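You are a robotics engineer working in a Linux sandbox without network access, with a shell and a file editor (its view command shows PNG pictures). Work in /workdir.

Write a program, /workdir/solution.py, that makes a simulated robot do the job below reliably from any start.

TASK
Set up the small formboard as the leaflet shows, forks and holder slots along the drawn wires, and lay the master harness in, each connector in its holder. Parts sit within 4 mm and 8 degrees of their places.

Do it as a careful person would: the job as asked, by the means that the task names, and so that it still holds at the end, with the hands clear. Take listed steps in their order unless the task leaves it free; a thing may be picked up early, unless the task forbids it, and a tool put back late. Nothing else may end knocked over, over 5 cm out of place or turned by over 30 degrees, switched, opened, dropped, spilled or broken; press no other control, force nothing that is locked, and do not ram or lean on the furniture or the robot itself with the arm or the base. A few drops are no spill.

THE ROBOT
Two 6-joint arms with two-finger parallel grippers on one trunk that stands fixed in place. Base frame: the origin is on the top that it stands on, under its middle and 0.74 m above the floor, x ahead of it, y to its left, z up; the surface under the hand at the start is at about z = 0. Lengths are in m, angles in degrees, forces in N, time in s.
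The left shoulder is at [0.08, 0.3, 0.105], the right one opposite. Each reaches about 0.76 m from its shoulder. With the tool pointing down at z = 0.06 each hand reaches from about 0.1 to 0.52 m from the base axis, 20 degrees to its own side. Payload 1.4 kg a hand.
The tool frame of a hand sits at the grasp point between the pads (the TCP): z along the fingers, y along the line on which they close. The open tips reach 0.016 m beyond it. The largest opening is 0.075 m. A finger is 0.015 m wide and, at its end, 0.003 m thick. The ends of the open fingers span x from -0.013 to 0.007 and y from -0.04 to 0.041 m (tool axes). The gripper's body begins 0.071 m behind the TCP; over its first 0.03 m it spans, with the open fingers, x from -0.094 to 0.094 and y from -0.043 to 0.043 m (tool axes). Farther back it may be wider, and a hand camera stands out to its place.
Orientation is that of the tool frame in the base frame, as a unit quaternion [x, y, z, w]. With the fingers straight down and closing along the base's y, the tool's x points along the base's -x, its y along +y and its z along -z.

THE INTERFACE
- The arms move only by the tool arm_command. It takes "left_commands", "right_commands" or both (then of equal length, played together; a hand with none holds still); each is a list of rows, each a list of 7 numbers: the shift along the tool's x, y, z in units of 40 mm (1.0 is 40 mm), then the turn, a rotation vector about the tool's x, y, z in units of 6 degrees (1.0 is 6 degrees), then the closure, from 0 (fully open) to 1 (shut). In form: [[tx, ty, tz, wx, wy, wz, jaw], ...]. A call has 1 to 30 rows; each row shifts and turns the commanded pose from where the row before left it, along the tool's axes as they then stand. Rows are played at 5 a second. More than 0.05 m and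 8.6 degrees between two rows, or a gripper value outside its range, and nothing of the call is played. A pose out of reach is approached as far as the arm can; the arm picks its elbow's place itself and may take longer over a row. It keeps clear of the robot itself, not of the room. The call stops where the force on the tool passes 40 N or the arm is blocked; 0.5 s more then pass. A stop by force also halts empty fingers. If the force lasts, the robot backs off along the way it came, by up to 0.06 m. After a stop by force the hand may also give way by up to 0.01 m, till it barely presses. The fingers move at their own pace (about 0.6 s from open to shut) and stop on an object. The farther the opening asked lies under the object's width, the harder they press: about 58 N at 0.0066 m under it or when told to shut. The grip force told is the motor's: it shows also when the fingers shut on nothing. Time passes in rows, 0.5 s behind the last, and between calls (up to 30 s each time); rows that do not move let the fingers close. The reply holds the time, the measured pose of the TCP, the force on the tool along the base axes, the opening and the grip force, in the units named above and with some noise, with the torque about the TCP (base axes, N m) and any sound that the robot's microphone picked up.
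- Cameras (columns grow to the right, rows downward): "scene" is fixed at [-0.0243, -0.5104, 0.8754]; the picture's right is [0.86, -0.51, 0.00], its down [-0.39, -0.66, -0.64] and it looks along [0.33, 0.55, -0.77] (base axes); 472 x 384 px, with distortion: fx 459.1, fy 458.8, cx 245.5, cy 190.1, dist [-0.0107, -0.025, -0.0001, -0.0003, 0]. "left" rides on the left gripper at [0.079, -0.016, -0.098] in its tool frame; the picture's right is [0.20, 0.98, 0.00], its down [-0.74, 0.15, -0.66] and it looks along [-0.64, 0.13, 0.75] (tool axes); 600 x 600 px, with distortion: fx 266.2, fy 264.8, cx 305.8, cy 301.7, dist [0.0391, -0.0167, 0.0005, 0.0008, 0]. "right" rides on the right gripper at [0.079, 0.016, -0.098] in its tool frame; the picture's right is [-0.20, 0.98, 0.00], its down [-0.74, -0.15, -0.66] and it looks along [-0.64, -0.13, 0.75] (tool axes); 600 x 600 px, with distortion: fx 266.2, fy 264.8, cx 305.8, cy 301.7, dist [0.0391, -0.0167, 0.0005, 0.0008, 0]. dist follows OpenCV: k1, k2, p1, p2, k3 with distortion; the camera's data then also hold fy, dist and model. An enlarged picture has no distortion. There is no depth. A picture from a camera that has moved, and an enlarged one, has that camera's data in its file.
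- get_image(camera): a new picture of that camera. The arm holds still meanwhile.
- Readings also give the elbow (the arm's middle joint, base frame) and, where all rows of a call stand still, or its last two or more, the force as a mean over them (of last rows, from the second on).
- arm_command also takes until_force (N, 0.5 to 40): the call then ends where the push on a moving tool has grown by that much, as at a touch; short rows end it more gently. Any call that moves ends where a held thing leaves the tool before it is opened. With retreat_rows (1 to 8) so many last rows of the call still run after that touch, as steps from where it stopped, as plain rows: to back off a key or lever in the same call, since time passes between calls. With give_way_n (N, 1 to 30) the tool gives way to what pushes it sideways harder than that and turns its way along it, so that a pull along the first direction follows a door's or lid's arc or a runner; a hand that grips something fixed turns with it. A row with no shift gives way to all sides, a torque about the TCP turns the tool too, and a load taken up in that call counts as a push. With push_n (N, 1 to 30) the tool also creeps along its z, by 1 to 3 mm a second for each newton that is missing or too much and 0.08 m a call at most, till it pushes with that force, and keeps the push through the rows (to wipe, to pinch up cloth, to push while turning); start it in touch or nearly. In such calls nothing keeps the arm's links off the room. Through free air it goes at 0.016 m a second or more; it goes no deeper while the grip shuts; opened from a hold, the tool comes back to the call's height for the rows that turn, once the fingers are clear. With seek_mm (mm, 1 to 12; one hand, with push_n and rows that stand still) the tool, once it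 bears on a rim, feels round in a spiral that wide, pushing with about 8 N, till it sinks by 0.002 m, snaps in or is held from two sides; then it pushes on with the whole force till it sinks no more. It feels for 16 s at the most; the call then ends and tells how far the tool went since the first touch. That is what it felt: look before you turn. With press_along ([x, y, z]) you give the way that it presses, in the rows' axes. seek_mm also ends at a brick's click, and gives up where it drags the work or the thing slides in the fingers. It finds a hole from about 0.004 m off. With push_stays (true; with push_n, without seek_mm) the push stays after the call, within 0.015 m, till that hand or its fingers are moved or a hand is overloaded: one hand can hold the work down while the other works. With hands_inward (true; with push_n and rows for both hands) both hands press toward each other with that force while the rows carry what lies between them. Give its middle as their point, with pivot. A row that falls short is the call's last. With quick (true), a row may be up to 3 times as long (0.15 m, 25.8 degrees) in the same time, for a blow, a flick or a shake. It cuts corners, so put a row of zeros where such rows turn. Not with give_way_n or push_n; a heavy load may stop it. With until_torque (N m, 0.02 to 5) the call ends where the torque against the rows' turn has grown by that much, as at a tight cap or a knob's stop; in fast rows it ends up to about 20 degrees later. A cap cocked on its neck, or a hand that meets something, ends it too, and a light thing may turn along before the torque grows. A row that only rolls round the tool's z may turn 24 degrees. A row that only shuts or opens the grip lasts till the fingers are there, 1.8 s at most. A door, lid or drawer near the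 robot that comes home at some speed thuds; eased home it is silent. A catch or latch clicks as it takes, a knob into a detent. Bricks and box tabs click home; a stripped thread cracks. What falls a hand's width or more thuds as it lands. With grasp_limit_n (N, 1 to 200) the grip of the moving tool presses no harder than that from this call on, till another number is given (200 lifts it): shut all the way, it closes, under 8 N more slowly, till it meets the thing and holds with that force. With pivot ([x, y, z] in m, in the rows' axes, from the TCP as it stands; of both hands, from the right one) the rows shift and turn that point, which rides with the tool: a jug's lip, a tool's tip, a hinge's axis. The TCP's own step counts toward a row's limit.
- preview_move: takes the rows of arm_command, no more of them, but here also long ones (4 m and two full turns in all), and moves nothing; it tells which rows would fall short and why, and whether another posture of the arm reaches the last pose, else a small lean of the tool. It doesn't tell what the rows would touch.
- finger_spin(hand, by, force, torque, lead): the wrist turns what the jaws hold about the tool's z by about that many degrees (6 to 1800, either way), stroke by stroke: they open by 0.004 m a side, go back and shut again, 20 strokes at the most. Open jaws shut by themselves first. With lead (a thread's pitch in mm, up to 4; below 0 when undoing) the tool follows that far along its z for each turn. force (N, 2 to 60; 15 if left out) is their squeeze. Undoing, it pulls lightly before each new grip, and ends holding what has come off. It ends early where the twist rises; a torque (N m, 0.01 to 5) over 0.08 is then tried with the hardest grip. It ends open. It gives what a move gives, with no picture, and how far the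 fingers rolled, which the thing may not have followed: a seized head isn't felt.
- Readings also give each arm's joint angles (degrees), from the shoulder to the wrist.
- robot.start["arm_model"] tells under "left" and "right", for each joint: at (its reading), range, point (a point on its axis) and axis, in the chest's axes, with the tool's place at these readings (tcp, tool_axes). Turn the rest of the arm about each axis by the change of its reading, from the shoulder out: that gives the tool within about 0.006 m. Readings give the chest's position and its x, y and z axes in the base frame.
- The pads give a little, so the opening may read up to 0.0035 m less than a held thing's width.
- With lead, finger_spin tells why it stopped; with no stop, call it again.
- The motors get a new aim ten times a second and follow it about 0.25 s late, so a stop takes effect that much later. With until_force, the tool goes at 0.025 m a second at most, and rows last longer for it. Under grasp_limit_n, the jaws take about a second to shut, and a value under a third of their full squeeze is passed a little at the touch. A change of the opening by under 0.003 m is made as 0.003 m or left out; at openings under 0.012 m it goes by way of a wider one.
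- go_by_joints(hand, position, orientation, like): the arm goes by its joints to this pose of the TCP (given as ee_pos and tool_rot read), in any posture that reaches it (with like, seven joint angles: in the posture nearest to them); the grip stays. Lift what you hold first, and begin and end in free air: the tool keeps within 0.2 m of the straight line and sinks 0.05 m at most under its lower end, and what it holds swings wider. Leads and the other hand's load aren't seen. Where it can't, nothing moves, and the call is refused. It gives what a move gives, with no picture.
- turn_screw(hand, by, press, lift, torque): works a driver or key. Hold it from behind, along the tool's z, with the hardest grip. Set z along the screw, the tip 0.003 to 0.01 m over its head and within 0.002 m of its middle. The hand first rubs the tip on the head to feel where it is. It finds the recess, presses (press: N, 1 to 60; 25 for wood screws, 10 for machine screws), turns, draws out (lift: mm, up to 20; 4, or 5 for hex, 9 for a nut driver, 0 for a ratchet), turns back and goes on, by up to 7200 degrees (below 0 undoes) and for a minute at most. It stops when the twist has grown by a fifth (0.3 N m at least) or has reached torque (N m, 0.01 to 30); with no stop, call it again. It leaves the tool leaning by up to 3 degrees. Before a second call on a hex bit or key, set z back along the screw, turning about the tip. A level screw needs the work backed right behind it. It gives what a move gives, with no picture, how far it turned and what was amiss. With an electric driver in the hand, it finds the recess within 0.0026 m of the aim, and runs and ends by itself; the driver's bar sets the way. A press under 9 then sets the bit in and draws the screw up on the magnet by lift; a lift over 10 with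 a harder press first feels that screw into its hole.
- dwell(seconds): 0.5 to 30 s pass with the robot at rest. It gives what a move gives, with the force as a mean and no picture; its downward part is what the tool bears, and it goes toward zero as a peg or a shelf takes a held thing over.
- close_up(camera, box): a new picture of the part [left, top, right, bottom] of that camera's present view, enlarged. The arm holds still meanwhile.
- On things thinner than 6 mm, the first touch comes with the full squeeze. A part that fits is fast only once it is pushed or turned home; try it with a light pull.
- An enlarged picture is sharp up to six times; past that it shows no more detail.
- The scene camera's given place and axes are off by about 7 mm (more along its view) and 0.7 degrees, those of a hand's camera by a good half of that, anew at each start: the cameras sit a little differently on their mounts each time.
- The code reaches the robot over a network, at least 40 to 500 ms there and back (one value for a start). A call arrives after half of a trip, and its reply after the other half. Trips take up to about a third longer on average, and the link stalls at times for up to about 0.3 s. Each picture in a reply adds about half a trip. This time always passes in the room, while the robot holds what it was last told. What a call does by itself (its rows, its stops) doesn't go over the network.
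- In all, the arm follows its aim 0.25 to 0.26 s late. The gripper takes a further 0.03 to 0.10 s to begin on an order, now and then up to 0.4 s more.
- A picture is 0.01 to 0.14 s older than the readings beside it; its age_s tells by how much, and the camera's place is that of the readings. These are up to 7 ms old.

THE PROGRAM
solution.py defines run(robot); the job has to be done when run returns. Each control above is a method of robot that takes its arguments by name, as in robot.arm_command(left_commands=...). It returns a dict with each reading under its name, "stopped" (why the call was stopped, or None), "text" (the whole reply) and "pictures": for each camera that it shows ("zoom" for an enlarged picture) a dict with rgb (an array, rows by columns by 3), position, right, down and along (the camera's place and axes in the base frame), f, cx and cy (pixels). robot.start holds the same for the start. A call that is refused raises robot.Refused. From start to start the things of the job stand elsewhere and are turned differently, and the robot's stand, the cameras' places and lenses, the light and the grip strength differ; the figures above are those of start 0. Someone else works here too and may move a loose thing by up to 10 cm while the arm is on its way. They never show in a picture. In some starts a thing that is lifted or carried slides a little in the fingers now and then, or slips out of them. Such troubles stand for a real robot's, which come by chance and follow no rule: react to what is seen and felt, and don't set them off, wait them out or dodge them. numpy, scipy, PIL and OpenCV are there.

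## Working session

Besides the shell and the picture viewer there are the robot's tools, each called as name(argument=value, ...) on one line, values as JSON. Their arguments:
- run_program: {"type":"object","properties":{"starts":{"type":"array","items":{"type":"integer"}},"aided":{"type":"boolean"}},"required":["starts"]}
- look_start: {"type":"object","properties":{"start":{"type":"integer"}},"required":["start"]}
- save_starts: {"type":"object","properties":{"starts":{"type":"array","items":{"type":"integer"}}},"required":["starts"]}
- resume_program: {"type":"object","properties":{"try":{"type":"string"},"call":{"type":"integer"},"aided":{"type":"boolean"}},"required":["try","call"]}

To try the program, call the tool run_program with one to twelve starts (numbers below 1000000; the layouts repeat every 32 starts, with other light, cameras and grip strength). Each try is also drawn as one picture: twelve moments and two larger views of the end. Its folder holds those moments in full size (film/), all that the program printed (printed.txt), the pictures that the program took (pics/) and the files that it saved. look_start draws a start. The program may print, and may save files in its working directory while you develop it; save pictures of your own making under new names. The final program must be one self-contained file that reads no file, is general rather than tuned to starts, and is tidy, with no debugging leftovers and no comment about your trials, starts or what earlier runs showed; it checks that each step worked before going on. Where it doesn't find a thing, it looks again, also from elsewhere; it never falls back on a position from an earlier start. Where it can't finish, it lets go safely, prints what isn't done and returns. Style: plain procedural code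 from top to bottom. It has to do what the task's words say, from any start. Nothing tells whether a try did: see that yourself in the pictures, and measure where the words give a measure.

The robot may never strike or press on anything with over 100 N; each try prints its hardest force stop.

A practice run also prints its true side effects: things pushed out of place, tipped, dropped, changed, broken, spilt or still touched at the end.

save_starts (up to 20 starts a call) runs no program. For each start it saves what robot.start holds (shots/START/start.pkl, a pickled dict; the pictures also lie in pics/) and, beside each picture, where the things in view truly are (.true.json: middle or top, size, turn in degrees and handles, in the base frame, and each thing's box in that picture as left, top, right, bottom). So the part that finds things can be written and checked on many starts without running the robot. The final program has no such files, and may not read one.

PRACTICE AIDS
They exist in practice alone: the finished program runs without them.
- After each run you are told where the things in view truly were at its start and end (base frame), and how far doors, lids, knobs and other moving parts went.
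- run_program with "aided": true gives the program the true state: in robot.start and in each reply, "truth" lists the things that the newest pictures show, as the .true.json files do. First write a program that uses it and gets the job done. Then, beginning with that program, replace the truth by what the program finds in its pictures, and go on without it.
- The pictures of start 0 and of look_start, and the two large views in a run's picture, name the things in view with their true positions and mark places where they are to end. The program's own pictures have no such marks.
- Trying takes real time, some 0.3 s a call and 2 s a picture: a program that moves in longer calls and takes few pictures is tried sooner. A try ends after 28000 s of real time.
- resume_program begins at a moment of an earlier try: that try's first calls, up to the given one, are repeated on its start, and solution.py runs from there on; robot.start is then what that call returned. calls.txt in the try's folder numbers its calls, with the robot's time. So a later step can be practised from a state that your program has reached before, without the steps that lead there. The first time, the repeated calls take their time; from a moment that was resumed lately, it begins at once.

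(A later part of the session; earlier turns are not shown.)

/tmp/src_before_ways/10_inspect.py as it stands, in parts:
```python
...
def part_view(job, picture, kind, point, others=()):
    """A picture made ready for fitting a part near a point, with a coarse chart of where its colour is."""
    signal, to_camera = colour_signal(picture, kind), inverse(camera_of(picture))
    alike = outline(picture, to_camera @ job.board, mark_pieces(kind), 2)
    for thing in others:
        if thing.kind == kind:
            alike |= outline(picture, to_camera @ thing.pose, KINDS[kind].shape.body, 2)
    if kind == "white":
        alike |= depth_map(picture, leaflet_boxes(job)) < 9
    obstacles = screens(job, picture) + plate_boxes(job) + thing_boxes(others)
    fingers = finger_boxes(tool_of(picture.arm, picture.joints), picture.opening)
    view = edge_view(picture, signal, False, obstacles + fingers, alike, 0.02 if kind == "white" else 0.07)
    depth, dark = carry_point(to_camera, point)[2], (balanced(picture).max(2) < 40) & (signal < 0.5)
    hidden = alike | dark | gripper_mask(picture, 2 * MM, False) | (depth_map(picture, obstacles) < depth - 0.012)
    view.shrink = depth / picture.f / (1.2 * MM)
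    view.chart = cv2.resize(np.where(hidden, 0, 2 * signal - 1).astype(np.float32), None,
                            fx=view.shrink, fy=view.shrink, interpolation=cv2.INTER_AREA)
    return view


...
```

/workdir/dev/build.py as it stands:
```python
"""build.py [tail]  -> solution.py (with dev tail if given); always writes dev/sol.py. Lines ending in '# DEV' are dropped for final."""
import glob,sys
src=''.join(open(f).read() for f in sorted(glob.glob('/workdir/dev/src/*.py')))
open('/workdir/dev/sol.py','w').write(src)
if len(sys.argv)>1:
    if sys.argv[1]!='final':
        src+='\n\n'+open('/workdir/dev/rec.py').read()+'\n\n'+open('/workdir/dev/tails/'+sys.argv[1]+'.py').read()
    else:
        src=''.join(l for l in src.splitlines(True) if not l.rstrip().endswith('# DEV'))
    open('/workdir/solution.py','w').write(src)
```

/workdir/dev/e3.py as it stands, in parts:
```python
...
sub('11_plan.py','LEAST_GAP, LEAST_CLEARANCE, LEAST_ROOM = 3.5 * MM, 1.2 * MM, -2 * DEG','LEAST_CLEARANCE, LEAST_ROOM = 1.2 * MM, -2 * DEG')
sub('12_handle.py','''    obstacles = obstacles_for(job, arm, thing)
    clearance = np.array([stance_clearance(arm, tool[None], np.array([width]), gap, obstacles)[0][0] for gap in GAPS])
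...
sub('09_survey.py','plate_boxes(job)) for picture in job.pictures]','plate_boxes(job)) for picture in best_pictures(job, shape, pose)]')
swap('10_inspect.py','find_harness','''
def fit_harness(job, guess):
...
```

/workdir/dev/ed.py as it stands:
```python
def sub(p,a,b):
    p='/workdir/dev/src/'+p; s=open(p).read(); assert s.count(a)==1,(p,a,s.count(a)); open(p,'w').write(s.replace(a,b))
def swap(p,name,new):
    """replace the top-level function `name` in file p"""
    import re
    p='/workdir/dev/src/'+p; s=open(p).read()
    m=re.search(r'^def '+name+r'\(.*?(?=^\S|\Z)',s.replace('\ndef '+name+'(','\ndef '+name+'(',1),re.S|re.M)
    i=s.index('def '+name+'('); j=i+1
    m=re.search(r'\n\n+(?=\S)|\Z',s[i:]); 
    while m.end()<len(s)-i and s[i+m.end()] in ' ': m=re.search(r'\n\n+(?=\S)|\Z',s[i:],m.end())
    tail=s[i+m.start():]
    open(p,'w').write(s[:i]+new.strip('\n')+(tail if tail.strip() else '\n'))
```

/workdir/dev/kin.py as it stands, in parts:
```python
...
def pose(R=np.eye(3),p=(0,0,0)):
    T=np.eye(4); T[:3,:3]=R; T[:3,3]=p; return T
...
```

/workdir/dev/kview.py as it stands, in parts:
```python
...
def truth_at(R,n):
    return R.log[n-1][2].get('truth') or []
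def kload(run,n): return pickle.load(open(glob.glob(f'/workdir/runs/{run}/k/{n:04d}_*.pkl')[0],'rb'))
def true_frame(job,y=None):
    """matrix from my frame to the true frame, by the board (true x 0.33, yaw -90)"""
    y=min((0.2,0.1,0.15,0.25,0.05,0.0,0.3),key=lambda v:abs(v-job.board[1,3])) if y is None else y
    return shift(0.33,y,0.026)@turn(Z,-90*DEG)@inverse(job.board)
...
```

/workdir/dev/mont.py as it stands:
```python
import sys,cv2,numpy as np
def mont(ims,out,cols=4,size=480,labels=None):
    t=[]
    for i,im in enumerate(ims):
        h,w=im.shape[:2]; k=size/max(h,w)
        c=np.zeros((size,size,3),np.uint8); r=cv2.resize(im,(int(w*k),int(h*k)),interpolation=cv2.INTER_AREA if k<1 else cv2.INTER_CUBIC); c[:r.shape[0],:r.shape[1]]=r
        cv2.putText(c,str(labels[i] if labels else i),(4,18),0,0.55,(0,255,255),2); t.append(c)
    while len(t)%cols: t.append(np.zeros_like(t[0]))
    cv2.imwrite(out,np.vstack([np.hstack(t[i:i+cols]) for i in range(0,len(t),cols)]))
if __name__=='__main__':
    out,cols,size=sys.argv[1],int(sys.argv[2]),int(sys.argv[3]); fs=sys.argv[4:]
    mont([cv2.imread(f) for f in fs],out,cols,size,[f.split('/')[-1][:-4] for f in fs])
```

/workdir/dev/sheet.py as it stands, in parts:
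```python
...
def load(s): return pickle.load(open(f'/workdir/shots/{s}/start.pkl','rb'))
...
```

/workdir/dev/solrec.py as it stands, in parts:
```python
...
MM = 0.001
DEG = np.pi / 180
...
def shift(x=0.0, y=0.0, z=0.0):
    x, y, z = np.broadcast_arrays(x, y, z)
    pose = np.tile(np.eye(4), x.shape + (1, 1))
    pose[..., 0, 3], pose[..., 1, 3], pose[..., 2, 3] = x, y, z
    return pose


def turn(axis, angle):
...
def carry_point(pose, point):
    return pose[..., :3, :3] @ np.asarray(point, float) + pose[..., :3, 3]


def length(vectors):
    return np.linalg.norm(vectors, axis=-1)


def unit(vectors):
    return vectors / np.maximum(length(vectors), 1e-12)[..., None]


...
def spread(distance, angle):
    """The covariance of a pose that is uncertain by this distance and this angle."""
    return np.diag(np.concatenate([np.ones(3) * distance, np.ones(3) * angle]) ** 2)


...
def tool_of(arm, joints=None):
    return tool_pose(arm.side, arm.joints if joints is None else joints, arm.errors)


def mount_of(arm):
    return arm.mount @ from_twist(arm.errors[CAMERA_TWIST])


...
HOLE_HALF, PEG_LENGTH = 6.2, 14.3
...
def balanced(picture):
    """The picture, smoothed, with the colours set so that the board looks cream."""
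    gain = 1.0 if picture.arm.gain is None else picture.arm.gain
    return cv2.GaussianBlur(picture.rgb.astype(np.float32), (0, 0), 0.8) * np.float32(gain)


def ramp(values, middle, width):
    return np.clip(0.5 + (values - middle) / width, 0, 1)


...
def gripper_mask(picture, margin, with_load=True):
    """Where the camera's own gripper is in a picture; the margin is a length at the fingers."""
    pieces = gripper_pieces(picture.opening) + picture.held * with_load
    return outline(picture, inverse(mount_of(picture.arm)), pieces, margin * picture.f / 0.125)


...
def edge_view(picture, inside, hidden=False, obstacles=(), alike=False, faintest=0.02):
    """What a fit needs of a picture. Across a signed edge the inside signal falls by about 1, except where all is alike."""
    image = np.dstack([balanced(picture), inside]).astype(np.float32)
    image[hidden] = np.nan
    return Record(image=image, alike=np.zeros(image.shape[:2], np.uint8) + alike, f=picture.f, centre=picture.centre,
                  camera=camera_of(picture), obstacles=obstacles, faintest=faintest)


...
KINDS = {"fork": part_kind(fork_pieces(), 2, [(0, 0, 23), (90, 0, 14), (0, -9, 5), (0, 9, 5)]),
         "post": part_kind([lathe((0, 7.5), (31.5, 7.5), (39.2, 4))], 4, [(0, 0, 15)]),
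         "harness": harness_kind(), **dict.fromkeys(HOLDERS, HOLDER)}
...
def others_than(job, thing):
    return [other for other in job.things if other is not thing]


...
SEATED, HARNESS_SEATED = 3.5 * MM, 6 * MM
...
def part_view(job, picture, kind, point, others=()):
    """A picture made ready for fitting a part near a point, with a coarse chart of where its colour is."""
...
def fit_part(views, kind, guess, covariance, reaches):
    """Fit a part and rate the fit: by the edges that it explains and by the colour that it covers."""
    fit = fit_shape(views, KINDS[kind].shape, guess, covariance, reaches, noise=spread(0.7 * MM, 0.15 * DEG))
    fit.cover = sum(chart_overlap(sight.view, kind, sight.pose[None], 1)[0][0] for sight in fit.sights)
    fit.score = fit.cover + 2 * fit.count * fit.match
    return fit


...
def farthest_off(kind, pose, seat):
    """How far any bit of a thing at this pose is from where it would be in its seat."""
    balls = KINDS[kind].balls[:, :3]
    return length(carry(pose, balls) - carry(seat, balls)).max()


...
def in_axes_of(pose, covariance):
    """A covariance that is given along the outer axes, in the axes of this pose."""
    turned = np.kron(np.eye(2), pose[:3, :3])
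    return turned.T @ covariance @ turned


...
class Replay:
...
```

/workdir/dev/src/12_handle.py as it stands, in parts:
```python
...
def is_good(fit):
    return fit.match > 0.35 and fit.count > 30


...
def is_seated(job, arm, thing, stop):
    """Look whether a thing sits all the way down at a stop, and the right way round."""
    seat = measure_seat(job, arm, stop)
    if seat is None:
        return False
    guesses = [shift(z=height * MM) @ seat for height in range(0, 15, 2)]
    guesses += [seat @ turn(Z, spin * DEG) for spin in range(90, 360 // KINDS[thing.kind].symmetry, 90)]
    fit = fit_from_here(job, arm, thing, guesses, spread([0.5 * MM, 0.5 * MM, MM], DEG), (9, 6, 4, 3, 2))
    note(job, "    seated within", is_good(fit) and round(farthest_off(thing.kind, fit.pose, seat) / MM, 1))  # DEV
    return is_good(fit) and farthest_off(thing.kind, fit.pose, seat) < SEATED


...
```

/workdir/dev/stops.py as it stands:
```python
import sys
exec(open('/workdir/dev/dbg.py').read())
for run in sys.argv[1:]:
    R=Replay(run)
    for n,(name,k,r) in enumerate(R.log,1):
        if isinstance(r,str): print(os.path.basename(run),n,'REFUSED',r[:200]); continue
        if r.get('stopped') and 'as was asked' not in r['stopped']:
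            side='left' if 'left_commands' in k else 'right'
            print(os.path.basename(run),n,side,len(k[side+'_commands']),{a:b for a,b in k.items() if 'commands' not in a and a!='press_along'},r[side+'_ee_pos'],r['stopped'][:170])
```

View /workdir/dev/v/m.png

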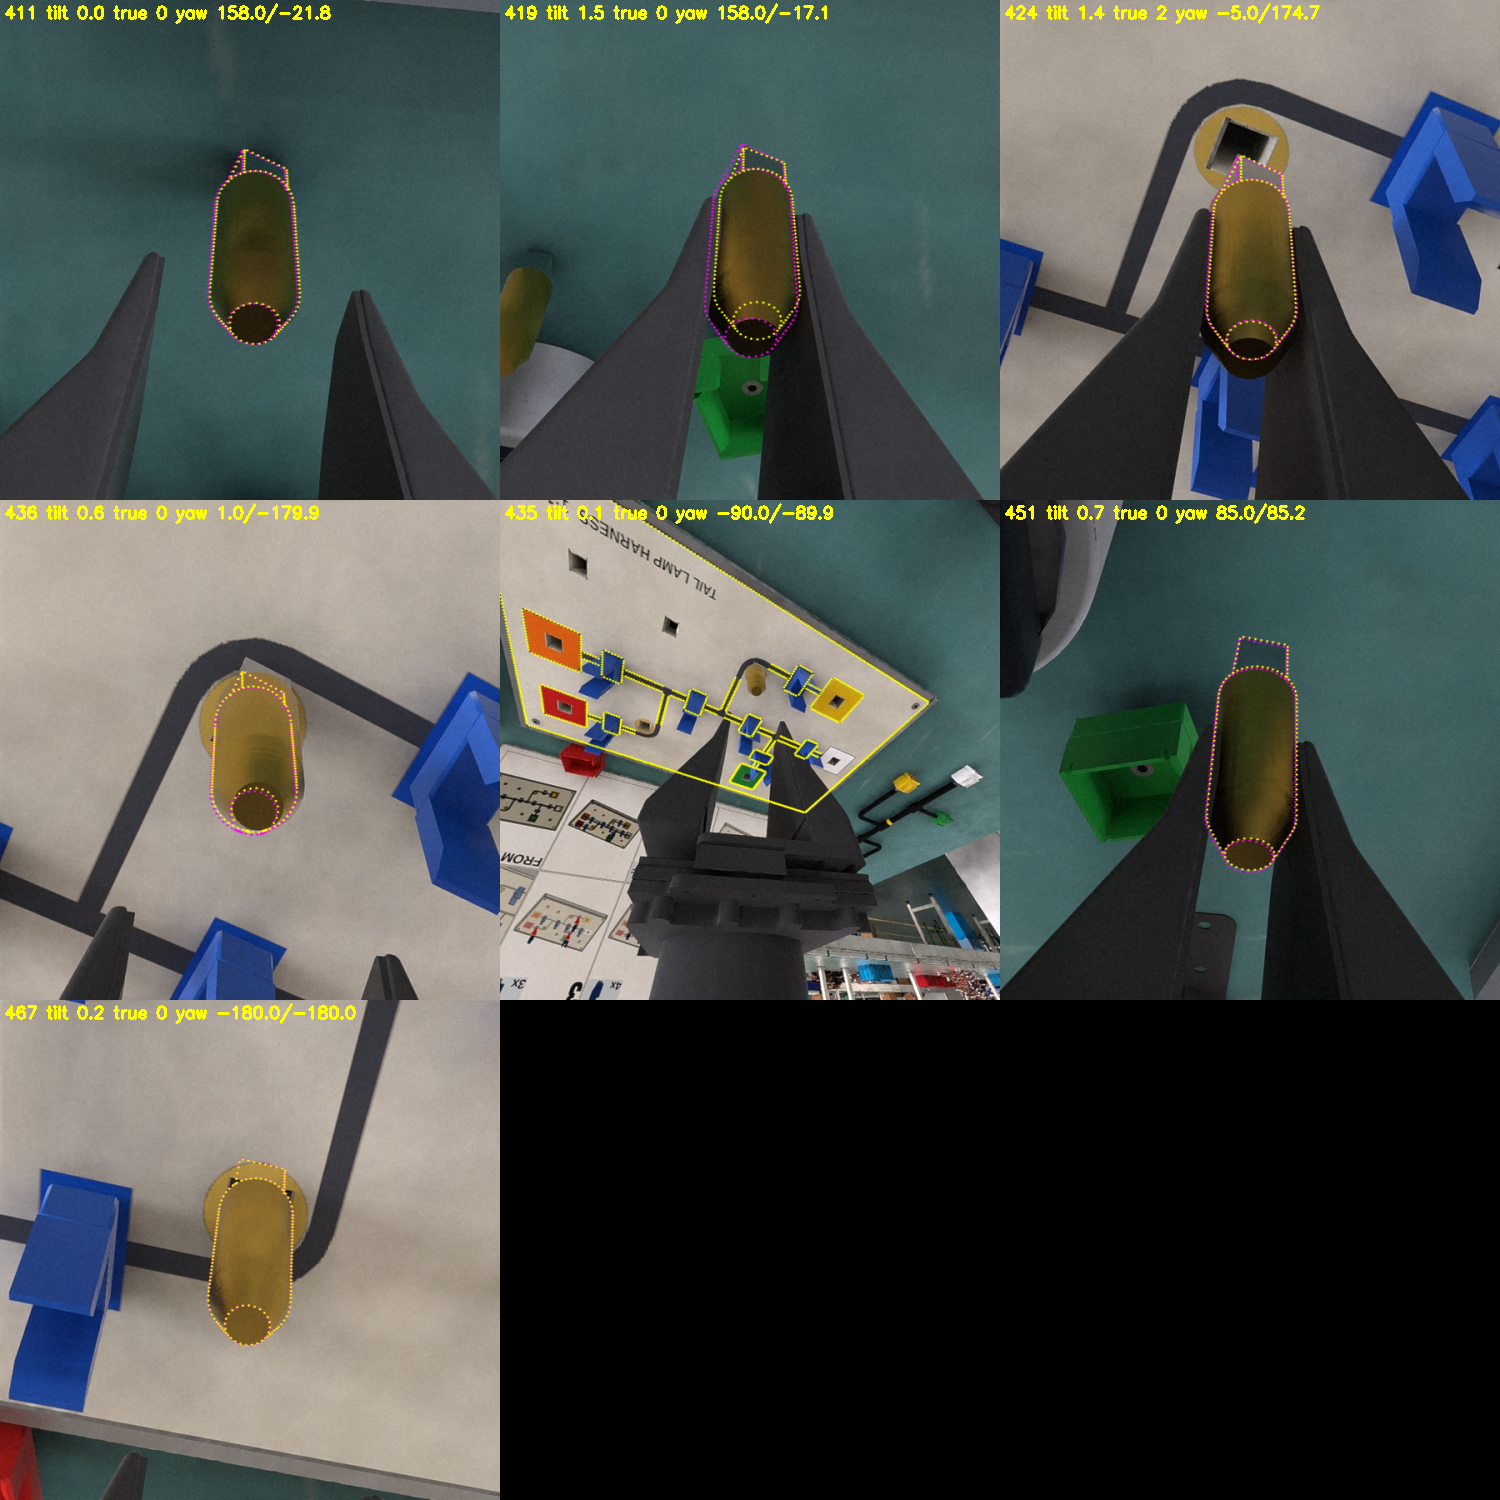

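```bash
cd /workdir/dev; cat dbg.py; cat > e20.py <<'EOF'
import sys
exec(open('/workdir/dev/kview.py').read().split("if __name__")[0])
CZ={'post':12.45,'fork':12.9}
NAME={'post':'corner post','fork':'routing fork'}
out=[]
for run in sorted(os.path.basename(d) for pat in sys.argv[1:] for d in glob.glob('/workdir/runs/'+pat)):
    fs=sorted(glob.glob(f'/workdir/runs/{run}/k/*_fit.pkl'))
    if not fs: continue
    R=Replay('/workdir/runs/'+run)
    L=open(f'/workdir/runs/{run}/log.txt').read().splitlines()
    for f in fs:
        n=int(os.path.basename(f)[:4])
        lines=[l for l in L if l.startswith(f'[{n} ')]
        if not any('in hand' in l for l in lines): continue
        try: k=pickle.load(open(f,'rb'))
        except Exception as e: print(run,n,e); continue
        kind=k.thing.kind
        if kind=='harness': continue
        F=true_frame(k.job); c=np.array([0,0,CZ.get(kind,5.35)*MM])
        tool=F@tool_of(k.picture.arm,k.picture.joints)
        fit=carry_point(F@k.pose,c); prior=carry_point(F@k.guesses[0],c)
        T=[t for t in truth_at(R,n) if t['name']==NAME.get(kind,'connector holder')]
        if not T: continue
        t=min(T,key=lambda t:length(np.array(t['centre'])-fit)); tc=np.array(t['centre'])
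        if length(tc-fit)>0.03: continue
        m=float([l for l in lines if ' fit ' in l][0].split('|')[1].split()[0])
        eye=(tool@mount_of(k.picture.arm))[:3,3]; s=unit(prior-eye)
        out.append(dict(run=run,n=n,kind=kind,m=m,true_w=(tc-prior)/MM,true_t=(tc-prior)@tool[:3,:3]/MM,fit_t=(fit-prior)@tool[:3,:3]/MM,err_along=(fit-tc)@s/MM,err=length(fit-tc)/MM,slid=any('slid' in l for l in lines),tilt=t.get('tilt'),ptilt=np.degrees(np.arccos(k.guesses[0][2,2].clip(-1,1))),ftilt=np.degrees(np.arccos(k.pose[2,2].clip(-1,1))),g=-tool[2,:3]))
pickle.dump(out,open('e20.pkl','wb'))
print(len(out))
for o in out:
    if o['slid'] or o['err']>4 or length(o['true_w'])>4:
        print(o['run'],o['n'],o['kind'],o['m'],'slid'*o['slid'],'true(tool)',o['true_t'].round(1),'fit(tool)',o['fit_t'].round(1),'g',o['g'].round(1),'err along %.1f'%o['err_along'],'tilt',o['tilt'],'prior %.0f fit %.0f'%(o['ptilt'],o['ftilt']))
EOF
python3 - <<'EOF'
exec(open('/workdir/dev/dbg.py').read())
R=Replay('/workdir/runs/021_start8'); print(R.log[418][2]['truth'][:2])
EOF
time python3 e20.py '016_*' '017_*' '020_*' '021_*'
```

```text
import sys; sys.path.insert(0,'/workdir/dev')
src=open('/workdir/dev/sol.py').read()+open('/workdir/dev/rec.py').read()
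exec(compile(src,'/workdir/dev/solrec.py','exec'))
open('/workdir/dev/solrec.py','w').write(src)
from mont import mont
np.set_printoptions(suppress=True,linewidth=200)
def load_job(f): return pickle.load(open(f,'rb'))
def draw_fit(picture,fit,im=None,k=1):
    im=picture.rgb[...,::-1].copy() if im is None else im
    if fit is None: return im
    ss=[s for s in fit.sights if np.allclose(s.view.camera,camera_of(picture),atol=2e-3) and s.view.f==picture.f] or fit.sights[:len(fit.sights)==1]
    for p,m in (zip(ss[0].edges.pixels,ss[0].edges.matched) if ss else []):
        cv2.circle(im,(int(p[0]*8),int(p[1]*8)),8*k,(0,255,0) if m>0.4 else (255,0,255),-1,cv2.LINE_AA,3)
    return im
def draw_shape(picture,shape,pose,im=None,col=(0,255,255),k=1):
    im=picture.rgb[...,::-1].copy() if im is None else im
    local=inverse(camera_of(picture))@pose
    idx,_,_=visible_edges(shape,local); P=carry(local,shape.points[idx]); P=P[P[:,2]>0.02]
    for p in np.clip(project(picture,P),-999,1999): cv2.circle(im,(int(p[0]*8),int(p[1]*8)),6*k,col,-1,cv2.LINE_AA,3)
    return im
def show(ims,cols=4,size=450,labels=None,out='/workdir/dev/v/m.png'): mont(ims,out,cols,size,labels)
[{'name': 'routing fork', 'centre': [0.4, 0.092, 0.039], 'size': [0.014, 0.023, 0.054], 'yaw': -90.0, 'tilt': 0, 'foot_top_z': [0.012, 0.066]}, {'name': 'routing fork', 'centre': [0.33, 0.235, 0.039], 'size': [0.014, 0.023, 0.054], 'yaw': -91.0, 'tilt': 0, 'foot_top_z': [0.012, 0.066]}]
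794
016_start10 638 orange 0.82 slid true(tool) [-2.   1.3 -1.1] fit(tool) [-2.9 -0.1 -1.5] g [0.8 0.  0.6] err along 0.1 tilt 90 prior 90 fit 91
016_start12 359 fork 0.4 slid true(tool) [ 0.5 -1.  -0.8] fit(tool) [-0.3 -1.2  2.2] g [0.8 0.  0.6] err along 2.9 tilt 1 prior 0 fit 8
016_start12 363 fork 0.68 slid true(tool) [ 1.  -0.7 -4.6] fit(tool) [ 1.   0.1 -3. ] g [0.8 0.  0.5] err along 1.3 tilt 7 prior 0 fit 7
016_start12 670 red 0.62 slid true(tool) [ 1.9 -0.4  1.2] fit(tool) [ 0.9 -0.1  3.1] g [0.6 0.  0.8] err along 2.1 tilt 4 prior 0 fit 4
016_start22 585 red 0.6 slid true(tool) [1.8 0.6 1.9] fit(tool) [ 0.9 -0.2  3.5] g [ 0.5 -0.   0.9] err along 1.7 tilt 4 prior 0 fit 4
016_start22 636 white 0.52 slid true(tool) [-3.  -0.8  0.8] fit(tool) [-2.  -0.  -0.2] g [ 0.3 -0.   0.9] err along -1.5 tilt 90 prior 90 fit 89
016_start9 519 yellow 0.68 slid true(tool) [1.4 0.6 0.5] fit(tool) [1.6 0.4 1.8] g [0.3 0.  0.9] err along 1.0 tilt 1 prior 0 fit 0
017_start16 279 fork 0.49 slid true(tool) [ 0.6  1.  -3. ] fit(tool) [-0.7 -0.2  0.2] g [ 0.7 -0.   0.7] err along 3.5 tilt 5 prior 0 fit 6
017_start25 376 fork 0.61 slid true(tool) [-2.9  1.9 -1. ] fit(tool) [-2.7  0.1 -1.3] g [0.9 0.  0.5] err along -0.6 tilt 1 prior 1 fit 1
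017_start25 759 fork 0.65 slid true(tool) [-2.4 -0.7  0.9] fit(tool) [-2.4  1.2 -0.2] g [ 0.6 -0.   0.8] err along -1.2 tilt 1 prior 0 fit 0
017_start25 878 post 0.82 slid true(tool) [ 6.  -0.5  8. ] fit(tool) [5.5 0.9 7.3] g [0.6 0.  0.8] err along -0.5 tilt 0 prior 1 fit 1
017_start26 268 fork 0.64 slid true(tool) [ 0.5 -0.7  2.3] fit(tool) [ 2.1 -0.4  1.1] g [ 0.6 -0.   0.8] err along -1.8 tilt 1 prior 1 fit 1
017_start26 671 orange 0.63 slid true(tool) [ 0.3  1.1 -1.7] fit(tool) [0.3 0.2 2.3] g [-0.8  0.   0.6] err along 3.0 tilt 1 prior 0 fit 6
017_start29 257 fork 0.71 slid true(tool) [-0.5 -0.   0.3] fit(tool) [-1.6  0.5 -0.9] g [ 0.6 -0.   0.8] err along -0.5 tilt 1 prior 0 fit 0
017_start29 676 white 0.43 slid true(tool) [2.7 1.2 2.5] fit(tool) [-1.3 -0.5  0.4] g [0.9 0.  0.5] err along 0.3 tilt 3 prior 0 fit 7
017_start7 253 fork 0.67 slid true(tool) [ 3.  -2.1  0.3] fit(tool) [ 3.7 -0.4  1.1] g [0.6 0.  0.8] err along 0.5 tilt 1 prior 0 fit 1
017_start7 282 fork 0.63 slid true(tool) [2.1 0.8 1.2] fit(tool) [1.5 0.  2.8] g [ 0.5 -0.   0.9] err along 1.6 tilt 2 prior 1 fit 1
017_start7 651 green 0.61 slid true(tool) [ 2.9 -1.4  3.5] fit(tool) [ 2.3 -0.   4.4] g [0.5 0.  0.9] err along 1.3 tilt 0 prior 0 fit 0
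017_start7 712 orange 0.76 slid true(tool) [-2.  -1.8 -0.7] fit(tool) [-1.8  0.6 -0.6] g [0.8 0.  0.6] err along -0.3 tilt 1 prior 1 fit 0
020_start17 349 fork 0.65  true(tool) [ 1.9  4.3 -2.7] fit(tool) [-0.6  0.7 -0.9] g [ 0.9 -0.   0.5] err along 3.2 tilt 2 prior 1 fit 1
020_start17 413 post 0.63  true(tool) [ 0.6  1.4 -2.9] fit(tool) [-0.5  0.1  0.8] g [0.7 0.  0.8] err along 3.9 tilt 1 prior 0 fit 0
020_start30 474 post 0.47 slid true(tool) [-0.4 -0.7  0.6] fit(tool) [ 3.5 -0.6 -5. ] g [-0. -0.  1.] err along -6.8 tilt 0 prior 0 fit 3
020_start30 478 post 0.69 slid true(tool) [-3.4 -0.6  4.5] fit(tool) [-3.6  0.1  5. ] g [-0.  0.  1.] err along 0.6 tilt 2 prior 0 fit 2
020_start30 593 white 0.7 slid true(tool) [-0.9 -1.2  1.3] fit(tool) [ 0.1 -0.4  3.6] g [0.3 0.  0.9] err along 1.5 tilt 0 prior 0 fit 0
020_start30 626 yellow 0.78 slid true(tool) [1.7 0.8 1.9] fit(tool) [2.4 0.3 2.4] g [ 0.9 -0.   0.5] err along 0.1 tilt 3 prior 0 fit 2
020_start31 443 white 0.65 slid true(tool) [ 3.6  3.1 -1.9] fit(tool) [1.7 1.  0. ] g [0.5 0.  0.9] err along 2.8 tilt 1 prior 2 fit 2
021_start12 203 fork 0.64  true(tool) [ 3.2 -1.7 -3.9] fit(tool) [ 3.   0.1 -2.5] g [ 0.6 -0.   0.8] err along 1.0 tilt 2 prior 0 fit 2
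021_start12 350 fork 0.76 slid true(tool) [2.3 0.2 1.9] fit(tool) [ 2.1 -0.1  2.4] g [0.9 0.  0.5] err along 0.5 tilt 3 prior 0 fit 3
021_start12 559 green 0.62 slid true(tool) [ 6.5  1.2 -0.4] fit(tool) [ 7.   0.4 -0.1] g [0. 0. 1.] err along 0.1 tilt 15 prior 0 fit 14
021_start25 205 fork 0.74 slid true(tool) [ 5.9 -0.5 -1. ] fit(tool) [ 4.3  0.5 -1. ] g [-0. -0.  1.] err along 1.0 tilt 1 prior 0 fit 1
021_start25 359 fork 0.61  true(tool) [ 3.2 -0.3 -3.5] fit(tool) [ 2.8  0.2 -1.8] g [ 0.6 -0.   0.8] err along 1.6 tilt 3 prior 0 fit 3
021_start3 169 fork 0.79  true(tool) [ 3.5  0.6 -2.3] fit(tool) [ 3.   0.6 -0.8] g [ 0.3 -0.   0.9] err along 1.5 tilt 1 prior 0 fit 1
021_start3 307 fork 0.67 slid true(tool) [-6.9 -2.   6.1] fit(tool) [-3.7  0.3  6.6] g [0.9 0.  0.5] err along -0.8 tilt 4 prior 0 fit 4
021_start3 364 fork 0.71 slid true(tool) [-1.   0.3 -0.8] fit(tool) [-2.  -0.5 -1.1] g [ 0.6 -0.   0.8] err along 0.4 tilt 0 prior 0 fit 0
021_start3 605 yellow 0.69 slid true(tool) [ 1.6  0.6 -1.8] fit(tool) [ 1.5 -0.2  0.5] g [ 0.2 -0.   1. ] err along 1.9 tilt 7 prior 1 fit 6
021_start3 636 green 0.68 slid true(tool) [ 7.4 -0.4 -1. ] fit(tool) [ 8.  -0.2  0.6] g [-0.  0.  1.] err along 1.1 tilt 4 prior 1 fit 4
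021_start3 691 red 0.7 slid true(tool) [ 4.9  0.2 -3.9] fit(tool) [ 5.1 -0.6 -0.6] g [ 0.3 -0.   0.9] err along 2.7 tilt 12 prior 1 fit 12
021_start8 205 fork 0.78 slid true(tool) [ 1.5  1.5 -3.1] fit(tool) [ 2.2  0.7 -4. ] g [0.6 0.  0.8] err along -1.0 tilt 2 prior 0 fit 2
021_start8 419 post 0.45 slid true(tool) [0.3 1.5 0.3] fit(tool) [-4.2  1.7  8.5] g [0. 0. 1.] err along 9.3 tilt 0 prior 0 fit 1
021_start8 424 post 0.42  true(tool) [ 4.2 -0.4 -8.7] fit(tool) [-1.5  0.4  2.3] g [-0.  0.  1.] err along 12.4 tilt 2 prior 0 fit 1
021_start8 573 yellow 0.71 slid true(tool) [ 5.7 -0.6 -0.9] fit(tool) [ 5.4 -0.7 -1.6] g [ 0.2 -0.   1. ] err along -0.4 tilt 9 prior 0 fit 9
real	0m9.805s
user	0m7.242s
sys	0m1.121s
```

```bash
cd /workdir/dev; cat > e21.py <<'EOF'
import sys
exec(open('/workdir/dev/kview.py').read().split("if __name__")[0])
rng=np.random.default_rng(0); rows=[]
def check(view,kind,seat,along):
    guesses=[shift(z=h*MM)@seat for h in range(0,15,2)]+[seat@turn(Z,s*DEG) for s in range(90,360//KINDS[kind].symmetry,90)]
    way=view.camera[:3,3]-carry_point(seat,KINDS[kind].middle)
    if along: guesses+=[shift(*way/way[2]*PEG_LENGTH*MM)@seat]
    cov=spread([0.5*MM,0.5*MM,MM],DEG)
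    fits=[fit_part([view],kind,g,in_axes_of(g,cov),(9,6,4,3,2)) for g in guesses]
    sc=[f.score for f in fits]; sc[0]+=0.08*abs(sc[0]); f=fits[np.argmax(sc)]
    return f.match,f.count,farthest_off(kind,f.pose,seat)/MM
for run in sorted(os.path.basename(d) for pat in sys.argv[1:] for d in glob.glob('/workdir/runs/'+pat)):
    if not os.path.exists(f'/workdir/runs/{run}/log.txt'): continue
    for l in open(f'/workdir/runs/{run}/log.txt'):
        if 'seated within' not in l: continue
        n=int(l[1:].split()[0]); k=kload(run,n); kind=k.thing.kind
        if kind!='post' and rng.random()>0.3: continue
        seat=k.guesses[0]; mid=carry_point(seat,KINDS[kind].middle)
        view=part_view(k.job,k.picture,kind,mid,others_than(k.job,k.thing))
        way=view.camera[:3,3]-mid; fake=shift(*rng.normal(0,0.7*MM,2))@shift(*-way/way[2]*PEG_LENGTH*MM)@k.pose
        rows.append((run,n,kind,check(view,kind,seat,True),check(view,kind,fake,False),check(view,kind,fake,True)))
pickle.dump(rows,open('e21.pkl','wb'))
for group in (['post'],['fork'],['white'],['green','red','orange','yellow']):
    r=[x for x in rows if x[2] in group]; 
    print(group,len(r))
    print('  true: lowest match',sorted(round(x[3][0],2) for x in r)[:12],'rejected',[(x[0],x[1],np.round(x[3],2).tolist()) for x in r if x[3][2]>3.5])
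    print('  fake, now: passes with',sorted((round(x[4][0],2) for x in r if x[4][2]<3.5),reverse=True)[:12])
    print('  fake, with along guess: passes with',sorted((round(x[5][0],2) for x in r if x[5][2]<3.5),reverse=True)[:12])
EOF
time python3 e21.py '016_*' '017_*' '020_*' '021_*'
```

```text
['post'] 46
  true: lowest match [np.float64(0.7), np.float64(0.77), np.float64(0.8), np.float64(0.81), np.float64(0.82), np.float64(0.82), np.float64(0.82), np.float64(0.82), np.float64(0.82), np.float64(0.82), np.float64(0.83), np.float64(0.83)] rejected [('021_start8', 436, [0.77, 119.57, 15.42])]
  fake, now: passes with [np.float64(0.47), np.float64(0.45), np.float64(0.44), np.float64(0.44), np.float64(0.44), np.float64(0.44), np.float64(0.43), np.float64(0.42), np.float64(0.41), np.float64(0.41), np.float64(0.41), np.float64(0.41)]
  fake, with along guess: passes with []
['fork'] 53
  true: lowest match [np.float64(0.53), np.float64(0.57), np.float64(0.58), np.float64(0.6), np.float64(0.6), np.float64(0.61), np.float64(0.62), np.float64(0.65), np.float64(0.65), np.float64(0.65), np.float64(0.66), np.float64(0.66)] rejected []
  fake, now: passes with [np.float64(0.43), np.float64(0.38), np.float64(0.38), np.float64(0.37), np.float64(0.36), np.float64(0.36), np.float64(0.35), np.float64(0.35), np.float64(0.35), np.float64(0.35), np.float64(0.34), np.float64(0.34)]
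  fake, with along guess: passes with []
['white'] 7
  true: lowest match [np.float64(0.62), np.float64(0.63), np.float64(0.65), np.float64(0.68), np.float64(0.71), np.float64(0.73), np.float64(0.74)] rejected []
  fake, now: passes with [np.float64(0.41), np.float64(0.25)]
  fake, with along guess: passes with []
['green', 'red', 'orange', 'yellow'] 38
  true: lowest match [np.float64(0.59), np.float64(0.61), np.float64(0.67), np.float64(0.69), np.float64(0.69), np.float64(0.72), np.float64(0.72), np.float64(0.73), np.float64(0.73), np.float64(0.73), np.float64(0.74), np.float64(0.74)] rejected []
  fake, now: passes with [np.float64(0.48), np.float64(0.47), np.float64(0.44), np.float64(0.44), np.float64(0.44), np.float64(0.43), np.float64(0.43), np.float64(0.43), np.float64(0.43), np.float64(0.42), np.float64(0.42), np.float64(0.41)]
  fake, with along guess: passes with []
real	3m54.880s
user	3m49.348s
sys	0m0.712s
```

```bash
cd /workdir/dev; cat > /tmp/e.py <<'EOF'
from ed import *
sub('12_handle.py','''    guesses = [shift(z=height * MM) @ seat for height in range(0, 15, 2)]
''','''    sight = (tool_of(arm) @ mount_of(arm))[:3, 3] - carry_point(seat, KINDS[thing.kind].middle)
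    guesses = [shift(z=height * MM) @ seat for height in range(0, 15, 2)] + [shift(*sight / sight[2] * PEG_LENGTH * MM) @ seat]
''')
sub('12_handle.py','''    return is_good(fit) and farthest_off(thing.kind, fit.pose, seat) < SEATED''','''    return is_good(fit) and fit.match > 0.5 and farthest_off(thing.kind, fit.pose, seat) < SEATED''')
EOF
PYTHONPATH=. python3 /tmp/e.py; python3 build.py
cat > e22.py <<'EOF'
import sys
exec(open('/workdir/dev/kview.py').read().split("if __name__")[0])
data=[o for o in pickle.load(open('e20.pkl','rb')) if o['kind']=='post']
c=np.array([0,0,12.45*MM])
def variants(k,mid):
    P=k.picture; out={}
    mk=lambda:part_view(k.job,P,'post',mid,others_than(k.job,k.thing))
    out['now']=mk()
    v=mk(); v.image[gripper_mask(P,0.5*MM,False)]=np.nan; out['fingers']=v
    val=balanced(P).max(2)
    for th in (30,42):
        v=mk(); v.image[val<th]=np.nan; out[f'dark{th}']=v
    v=mk(); v.image[...,3]=np.maximum(v.image[...,3],ramp(val,34,-12)*~gripper_mask(P,-1e-9+0*MM,False)); out['darkin']=v
    return out
res={}
for o in data:
    k=kload(o['run'],o['n']); F=true_frame(k.job); tool=F@tool_of(k.picture.arm,k.picture.joints)
    tc=carry_point(F@k.guesses[0],c)+o['true_w']*MM; eye=(tool@mount_of(k.picture.arm))[:3,3]; s=unit(tc-eye)
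    row=[]
    for name,view in variants(k,carry_point(k.guesses[0],KINDS['post'].middle)).items():
        fits=[fit_part([view],'post',g,in_axes_of(g,k.covariance),(20,14,9,6,4,3,2)) for g in k.guesses]
        sc=[f.score for f in fits]; sc[0]+=0.08*abs(sc[0]); f=fits[np.argmax(sc)]
        e=(carry_point(F@f.pose,c)-tc)@s/MM
        res.setdefault(name,[]).append((e,f.match,f.count)); row.append(f'{name} {e:5.1f} {f.match:.2f} {f.count:3.0f}')
    if max(abs(r[-1][0]) for r in res.values())>3 or o['m']<0.56: print(o['run'],o['n'],'g',o['g'].round(1),' | '.join(row))
for name,r in res.items():
    r=np.array(r); print(name,len(r),'mean %.1f sd %.1f max %.1f'%(r[:,0].mean(),r[:,0].std(),np.abs(r[:,0]).max()),'match',np.percentile(r[:,1],[0,10,50]).round(2),'count',np.percentile(r[:,2],[0,10,50]).round())
EOF
time python3 e22.py
```

```text
016_start10 463 g [0. 0. 1.] now  -0.7 0.52  65 | fingers  -0.6 0.71  60 | dark30  -0.4 0.73  59 | dark42  -0.2 0.76  52 | darkin  -1.1 0.56  70
016_start10 467 g [-0. -0.  1.] now   1.0 0.60  76 | fingers   1.1 0.79  68 | dark30   0.9 0.73  58 | dark42   1.0 0.80  56 | darkin  -7.0 0.44  57
016_start12 454 g [0.7 0.  0.7] now   1.4 0.53  86 | fingers   1.9 0.65  82 | dark30   0.6 0.57  82 | dark42   0.6 0.58  82 | darkin   1.7 0.59  96
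016_start8 392 g [0. 0. 1.] now   0.6 0.45  70 | fingers   0.6 0.75  61 | dark30   0.5 0.54  55 | dark42   0.6 0.56  53 | darkin  -4.7 0.40  61
016_start8 396 g [-0.  0.  1.] now  -0.3 0.53  80 | fingers  -0.3 0.81  67 | dark30  -0.8 0.56  61 | dark42  -0.9 0.73  57 | darkin  -6.7 0.46  66
016_start9 403 g [ 0. -0.  1.] now  -0.5 0.51  74 | fingers  -0.9 0.79  54 | dark30  -0.7 0.60  52 | dark42  -0.6 0.88  48 | darkin   0.3 0.47  69
016_start9 407 g [-0. -0.  1.] now   0.9 0.48  70 | fingers  -0.4 0.74  51 | dark30   0.1 0.57  51 | dark42   0.3 0.82  49 | darkin  -3.3 0.36  55
017_start16 423 g [-0.2  0.   1. ] now   0.7 0.48  52 | fingers  -1.2 0.34  23 | dark30  -0.4 0.60  19 | dark42  -0.9 0.69  16 | darkin   0.9 0.38  42
017_start29 462 g [0.2 0.  1. ] now  -0.3 0.55  87 | fingers  -0.4 0.84  71 | dark30  -0.2 0.66  77 | dark42  -0.3 0.85  73 | darkin  -0.3 0.57  89
017_start29 498 g [ 0.6 -0.   0.8] now   3.6 0.64  83 | fingers   3.8 0.77  74 | dark30   1.5 0.74  77 | dark42   1.3 0.74  78 | darkin   2.8 0.65  84
017_start7 502 g [0. 0. 1.] now   0.5 0.66  76 | fingers   0.6 0.88  66 | dark30   0.5 0.82  56 | dark42   0.4 0.88  52 | darkin  -9.3 0.47  53
017_start7 507 g [0. 0. 1.] now   1.9 0.55  68 | fingers   0.0 0.79  66 | dark30  -0.6 0.71  54 | dark42  -0.5 0.70  51 | darkin   1.1 0.63  78
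020_start17 413 g [0.7 0.  0.8] now   3.8 0.63  83 | fingers   4.4 0.74  77 | dark30   2.2 0.70  78 | dark42   1.8 0.73  81 | darkin   3.5 0.65  85
020_start25 441 g [0.7 0.  0.8] now   2.5 0.63  84 | fingers   3.3 0.64  78 | dark30   0.5 0.70  83 | dark42   0.5 0.69  81 | darkin   1.0 0.69  92
020_start25 471 g [ 0.6 -0.   0.8] now   2.5 0.63  79 | fingers   3.1 0.71  73 | dark30   3.2 0.71  70 | dark42   0.6 0.70  72 | darkin   2.2 0.63  79
020_start28 416 g [0.7 0.  0.7] now   3.4 0.57  80 | fingers   3.6 0.69  72 | dark30   1.6 0.68  75 | dark42   1.7 0.69  74 | darkin   3.1 0.62  88
020_start30 454 g [0.7 0.  0.8] now   2.9 0.62  93 | fingers   3.5 0.69  88 | dark30   2.0 0.73  86 | dark42   1.0 0.76  89 | darkin   1.6 0.69  95
020_start30 474 g [-0. -0.  1.] now  -6.8 0.47  58 | fingers  -0.5 0.84  71 | dark30  -0.6 0.84  70 | dark42  -0.6 0.80  58 | darkin   0.3 0.66  80
020_start30 478 g [-0.  0.  1.] now   0.6 0.69  84 | fingers  -1.0 0.88  73 | dark30  -1.5 0.84  69 | dark42  -3.2 0.71  46 | darkin  -8.9 0.45  54
021_start12 411 g [0.7 0.  0.8] now   0.4 0.55  92 | fingers   1.9 0.62  81 | dark30  -0.1 0.61  89 | dark42  -0.1 0.62  88 | darkin   0.4 0.60  99
021_start25 451 g [ 0.7 -0.   0.7] now   3.3 0.66  85 | fingers   3.8 0.74  81 | dark30   1.8 0.72  77 | dark42   1.7 0.71  76 | darkin   3.2 0.66  85
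021_start3 449 g [ 0. -0.  1.] now   1.5 0.31  47 | fingers  -1.5 0.74  59 | dark30  -0.7 0.70  59 | dark42  -0.7 0.84  57 | darkin   0.5 0.51  77
021_start3 453 g [-0.  0.  1.] now   1.2 0.55  85 | fingers   1.0 0.86  69 | dark30   0.8 0.60  65 | dark42   0.6 0.82  50 | darkin  -2.9 0.46  71
021_start8 419 g [0. 0. 1.] now   9.3 0.45  59 | fingers  -1.0 0.79  65 | dark30  -0.9 0.60  58 | dark42  -0.8 0.57  54 | darkin  -4.1 0.51  78
021_start8 424 g [-0.  0.  1.] now  12.4 0.42  57 | fingers  11.8 0.42  49 | dark30  11.2 0.46  40 | dark42   8.8 0.47  42 | darkin   4.7 0.32  48
now 88 mean 1.1 sd 2.0 max 12.4 match [0.31 0.52 0.65] count [47. 73. 91.]
fingers 88 mean 1.1 sd 1.7 max 11.8 match [0.34 0.69 0.79] count [23. 66. 83.]
dark30 88 mean 0.6 sd 1.5 max 11.2 match [0.46 0.61 0.73] count [19. 59. 83.]
dark42 88 mean 0.4 sd 1.3 max 8.8 match [0.47 0.67 0.77] count [16. 52. 82.]
darkin 88 mean 0.3 sd 2.3 max 9.3 match [0.32 0.47 0.67] count [42. 70. 95.]
real	7m2.117s
user	6m54.735s
sys	0m0.866s
```

```bash
cd /workdir/dev; cat > /tmp/e.py <<'EOF'
from ed import *
sub('10_inspect.py','''    view = edge_view(picture, signal, False, obstacles + fingers, alike, 0.02 if kind == "white" else 0.07)
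    depth, dark = carry_point(to_camera, point)[2], (balanced(picture).max(2) < 40) & (signal < 0.5)
    hidden = alike | dark | gripper_mask''','''    depth, dark = carry_point(to_camera, point)[2], balanced(picture).max(2) < 42
    mirrors_fingers = kind == "post" and len(picture.held) > 0
    view = edge_view(picture, signal, dark & mirrors_fingers, obstacles + fingers, alike, 0.02 if kind == "white" else 0.07)
    hidden = alike | (dark & (signal < 0.5)) | gripper_mask''')
EOF
PYTHONPATH=. python3 /tmp/e.py; python3 build.py; sed -n 18,42p src/10_inspect.py; cd ../runs; for d in 021_*; do echo $d; grep -h "skew" $d/log.txt | grep -v "skew 0 -> 0" | cut -c1-60 | awk '{printf "%s %s>%s; ",$1,$4,$6}'; echo; grep -h "cocked" $d/log.txt | awk '$5>$4+0.08' | cut -c1-100; grep -hE "seek_mm|UNSEEN|LOST|SETB" $d/log.txt | cut -c1-200; done; cd ../dev; python3 stops.py ../runs/021_*
```

```text
def part_view(job, picture, kind, point, others=()):
    """A picture made ready for fitting a part near a point, with a coarse chart of where its colour is."""
    signal, to_camera = colour_signal(picture, kind), inverse(camera_of(picture))
    alike = outline(picture, to_camera @ job.board, mark_pieces(kind), 2)
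    for thing in others:
        if thing.kind == kind:
            alike |= outline(picture, to_camera @ thing.pose, KINDS[kind].shape.body, 2)
    if kind == "white":
        alike |= depth_map(picture, leaflet_boxes(job)) < 9
    obstacles = screens(job, picture) + plate_boxes(job) + thing_boxes(others)
    fingers = finger_boxes(tool_of(picture.arm, picture.joints), picture.opening)
    depth, dark = carry_point(to_camera, point)[2], balanced(picture).max(2) < 42
    mirrors_fingers = kind == "post" and len(picture.held) > 0
    view = edge_view(picture, signal, dark & mirrors_fingers, obstacles + fingers, alike, 0.02 if kind == "white" else 0.07)
    hidden = alike | (dark & (signal < 0.5)) | gripper_mask(picture, 2 * MM, False) | (depth_map(picture, obstacles) < depth - 0.012)
    view.shrink = depth / picture.f / (1.2 * MM)
    view.chart = cv2.resize(np.where(hidden, 0, 2 * signal - 1).astype(np.float32), None,
                            fx=view.shrink, fy=view.shrink, interpolation=cv2.INTER_AREA)
    return view


def mark_pieces(kind):
    """The marks on the board that could be taken for a part of this kind."""
    if kind == "harness":
021_start12
[167 -15>0; [198 -15>-14; [203 -14>0; [227 -30>-30; [232 -30>-30; [256 -30>-30; [260 -30>-30; [288 -30>-30; [292 -30>-30; [316 -30>-30; [320 -30>-30; [345 15>0; [468 -15>0; [501 -15>0; [530 15>0; [559 30>0; [626 30>30; [630 30>30; 
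[571 1171s]   pressed [0. 0. 0.] {'seek_mm': 3.0} off [ 2.6 -5.3 11.3] ang 3.4 F [-0.9, -0.5, 8.1] w 0.0325 ['the right tool went since the first touch: [0.0014, -0.0009, -0.0003]']
[666 1326s]   LOST harness [0.338 0.199 0.045]
021_start25
[182 15>15; [186 15>14; [205 -15>0; [236 -15>5; [240 5>5; [265 30>29; [269 29>28; [296 30>30; [301 30>30; [327 -30>-30; [331 -30>-30; [359 30>0; [506 15>0; [566 15>0; [598 -15>0; [626 -15>0; 
[506 1068s]     cocked 0.47 0.61 [-0.3, 0.3, -0.3, 1.9, 0.6, -0.3]
[666 1352s]   LOST harness [0.321 0.201 0.045]
021_start3
[169 -15>0; [202 15>13; [206 13>12; [218 12>0; [246 -15>-14; [250 -14>-14; [275 -15>-14; [279 -14>-14; [307 15>0; [364 -15>-14; [368 -14>-13; [391 -30>-30; [395 -30>-30; [513 -15>0; [575 15>0; [605 -15>0; [636 30>0; [691 -30>0; 
[215 562s]   pressed [0. 0. 0.] {'seek_mm': 3.0} off [ 1.3 -0.9 11.1] ang 0.8 F [1.3, -0.6, 7.9] w 0.0223 ['the left tool went since the first touch: [0.0005, -0.0002, -0.0001]']
[449 972s]     in hand: UNSEEN
[730 1438s]   LOST harness [0.324 0.203 0.045]
021_start8
[176 -15>0; [205 -15>0; [238 -15>0; [268 -15>0; [331 -30>-30; [335 -30>-30; [359 -30>-30; [363 -30>-30; [387 30>30; [391 30>30; [482 15>0; [513 -15>0; [542 15>0; [573 30>0; [634 15>0; 
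[710 1607s]   pressed [0. 0. 0.] {'seek_mm': 3.0} off [ 2.1 -3.3 26.5] ang 0.7 F [-2.2, 1.0, 8.7] w 0.0068 ['the left tool went since the first touch: [0.0003, -0.0022, -0.0014]']
[722 1631s]   LOST harness [0.331 0.203 0.045]
```

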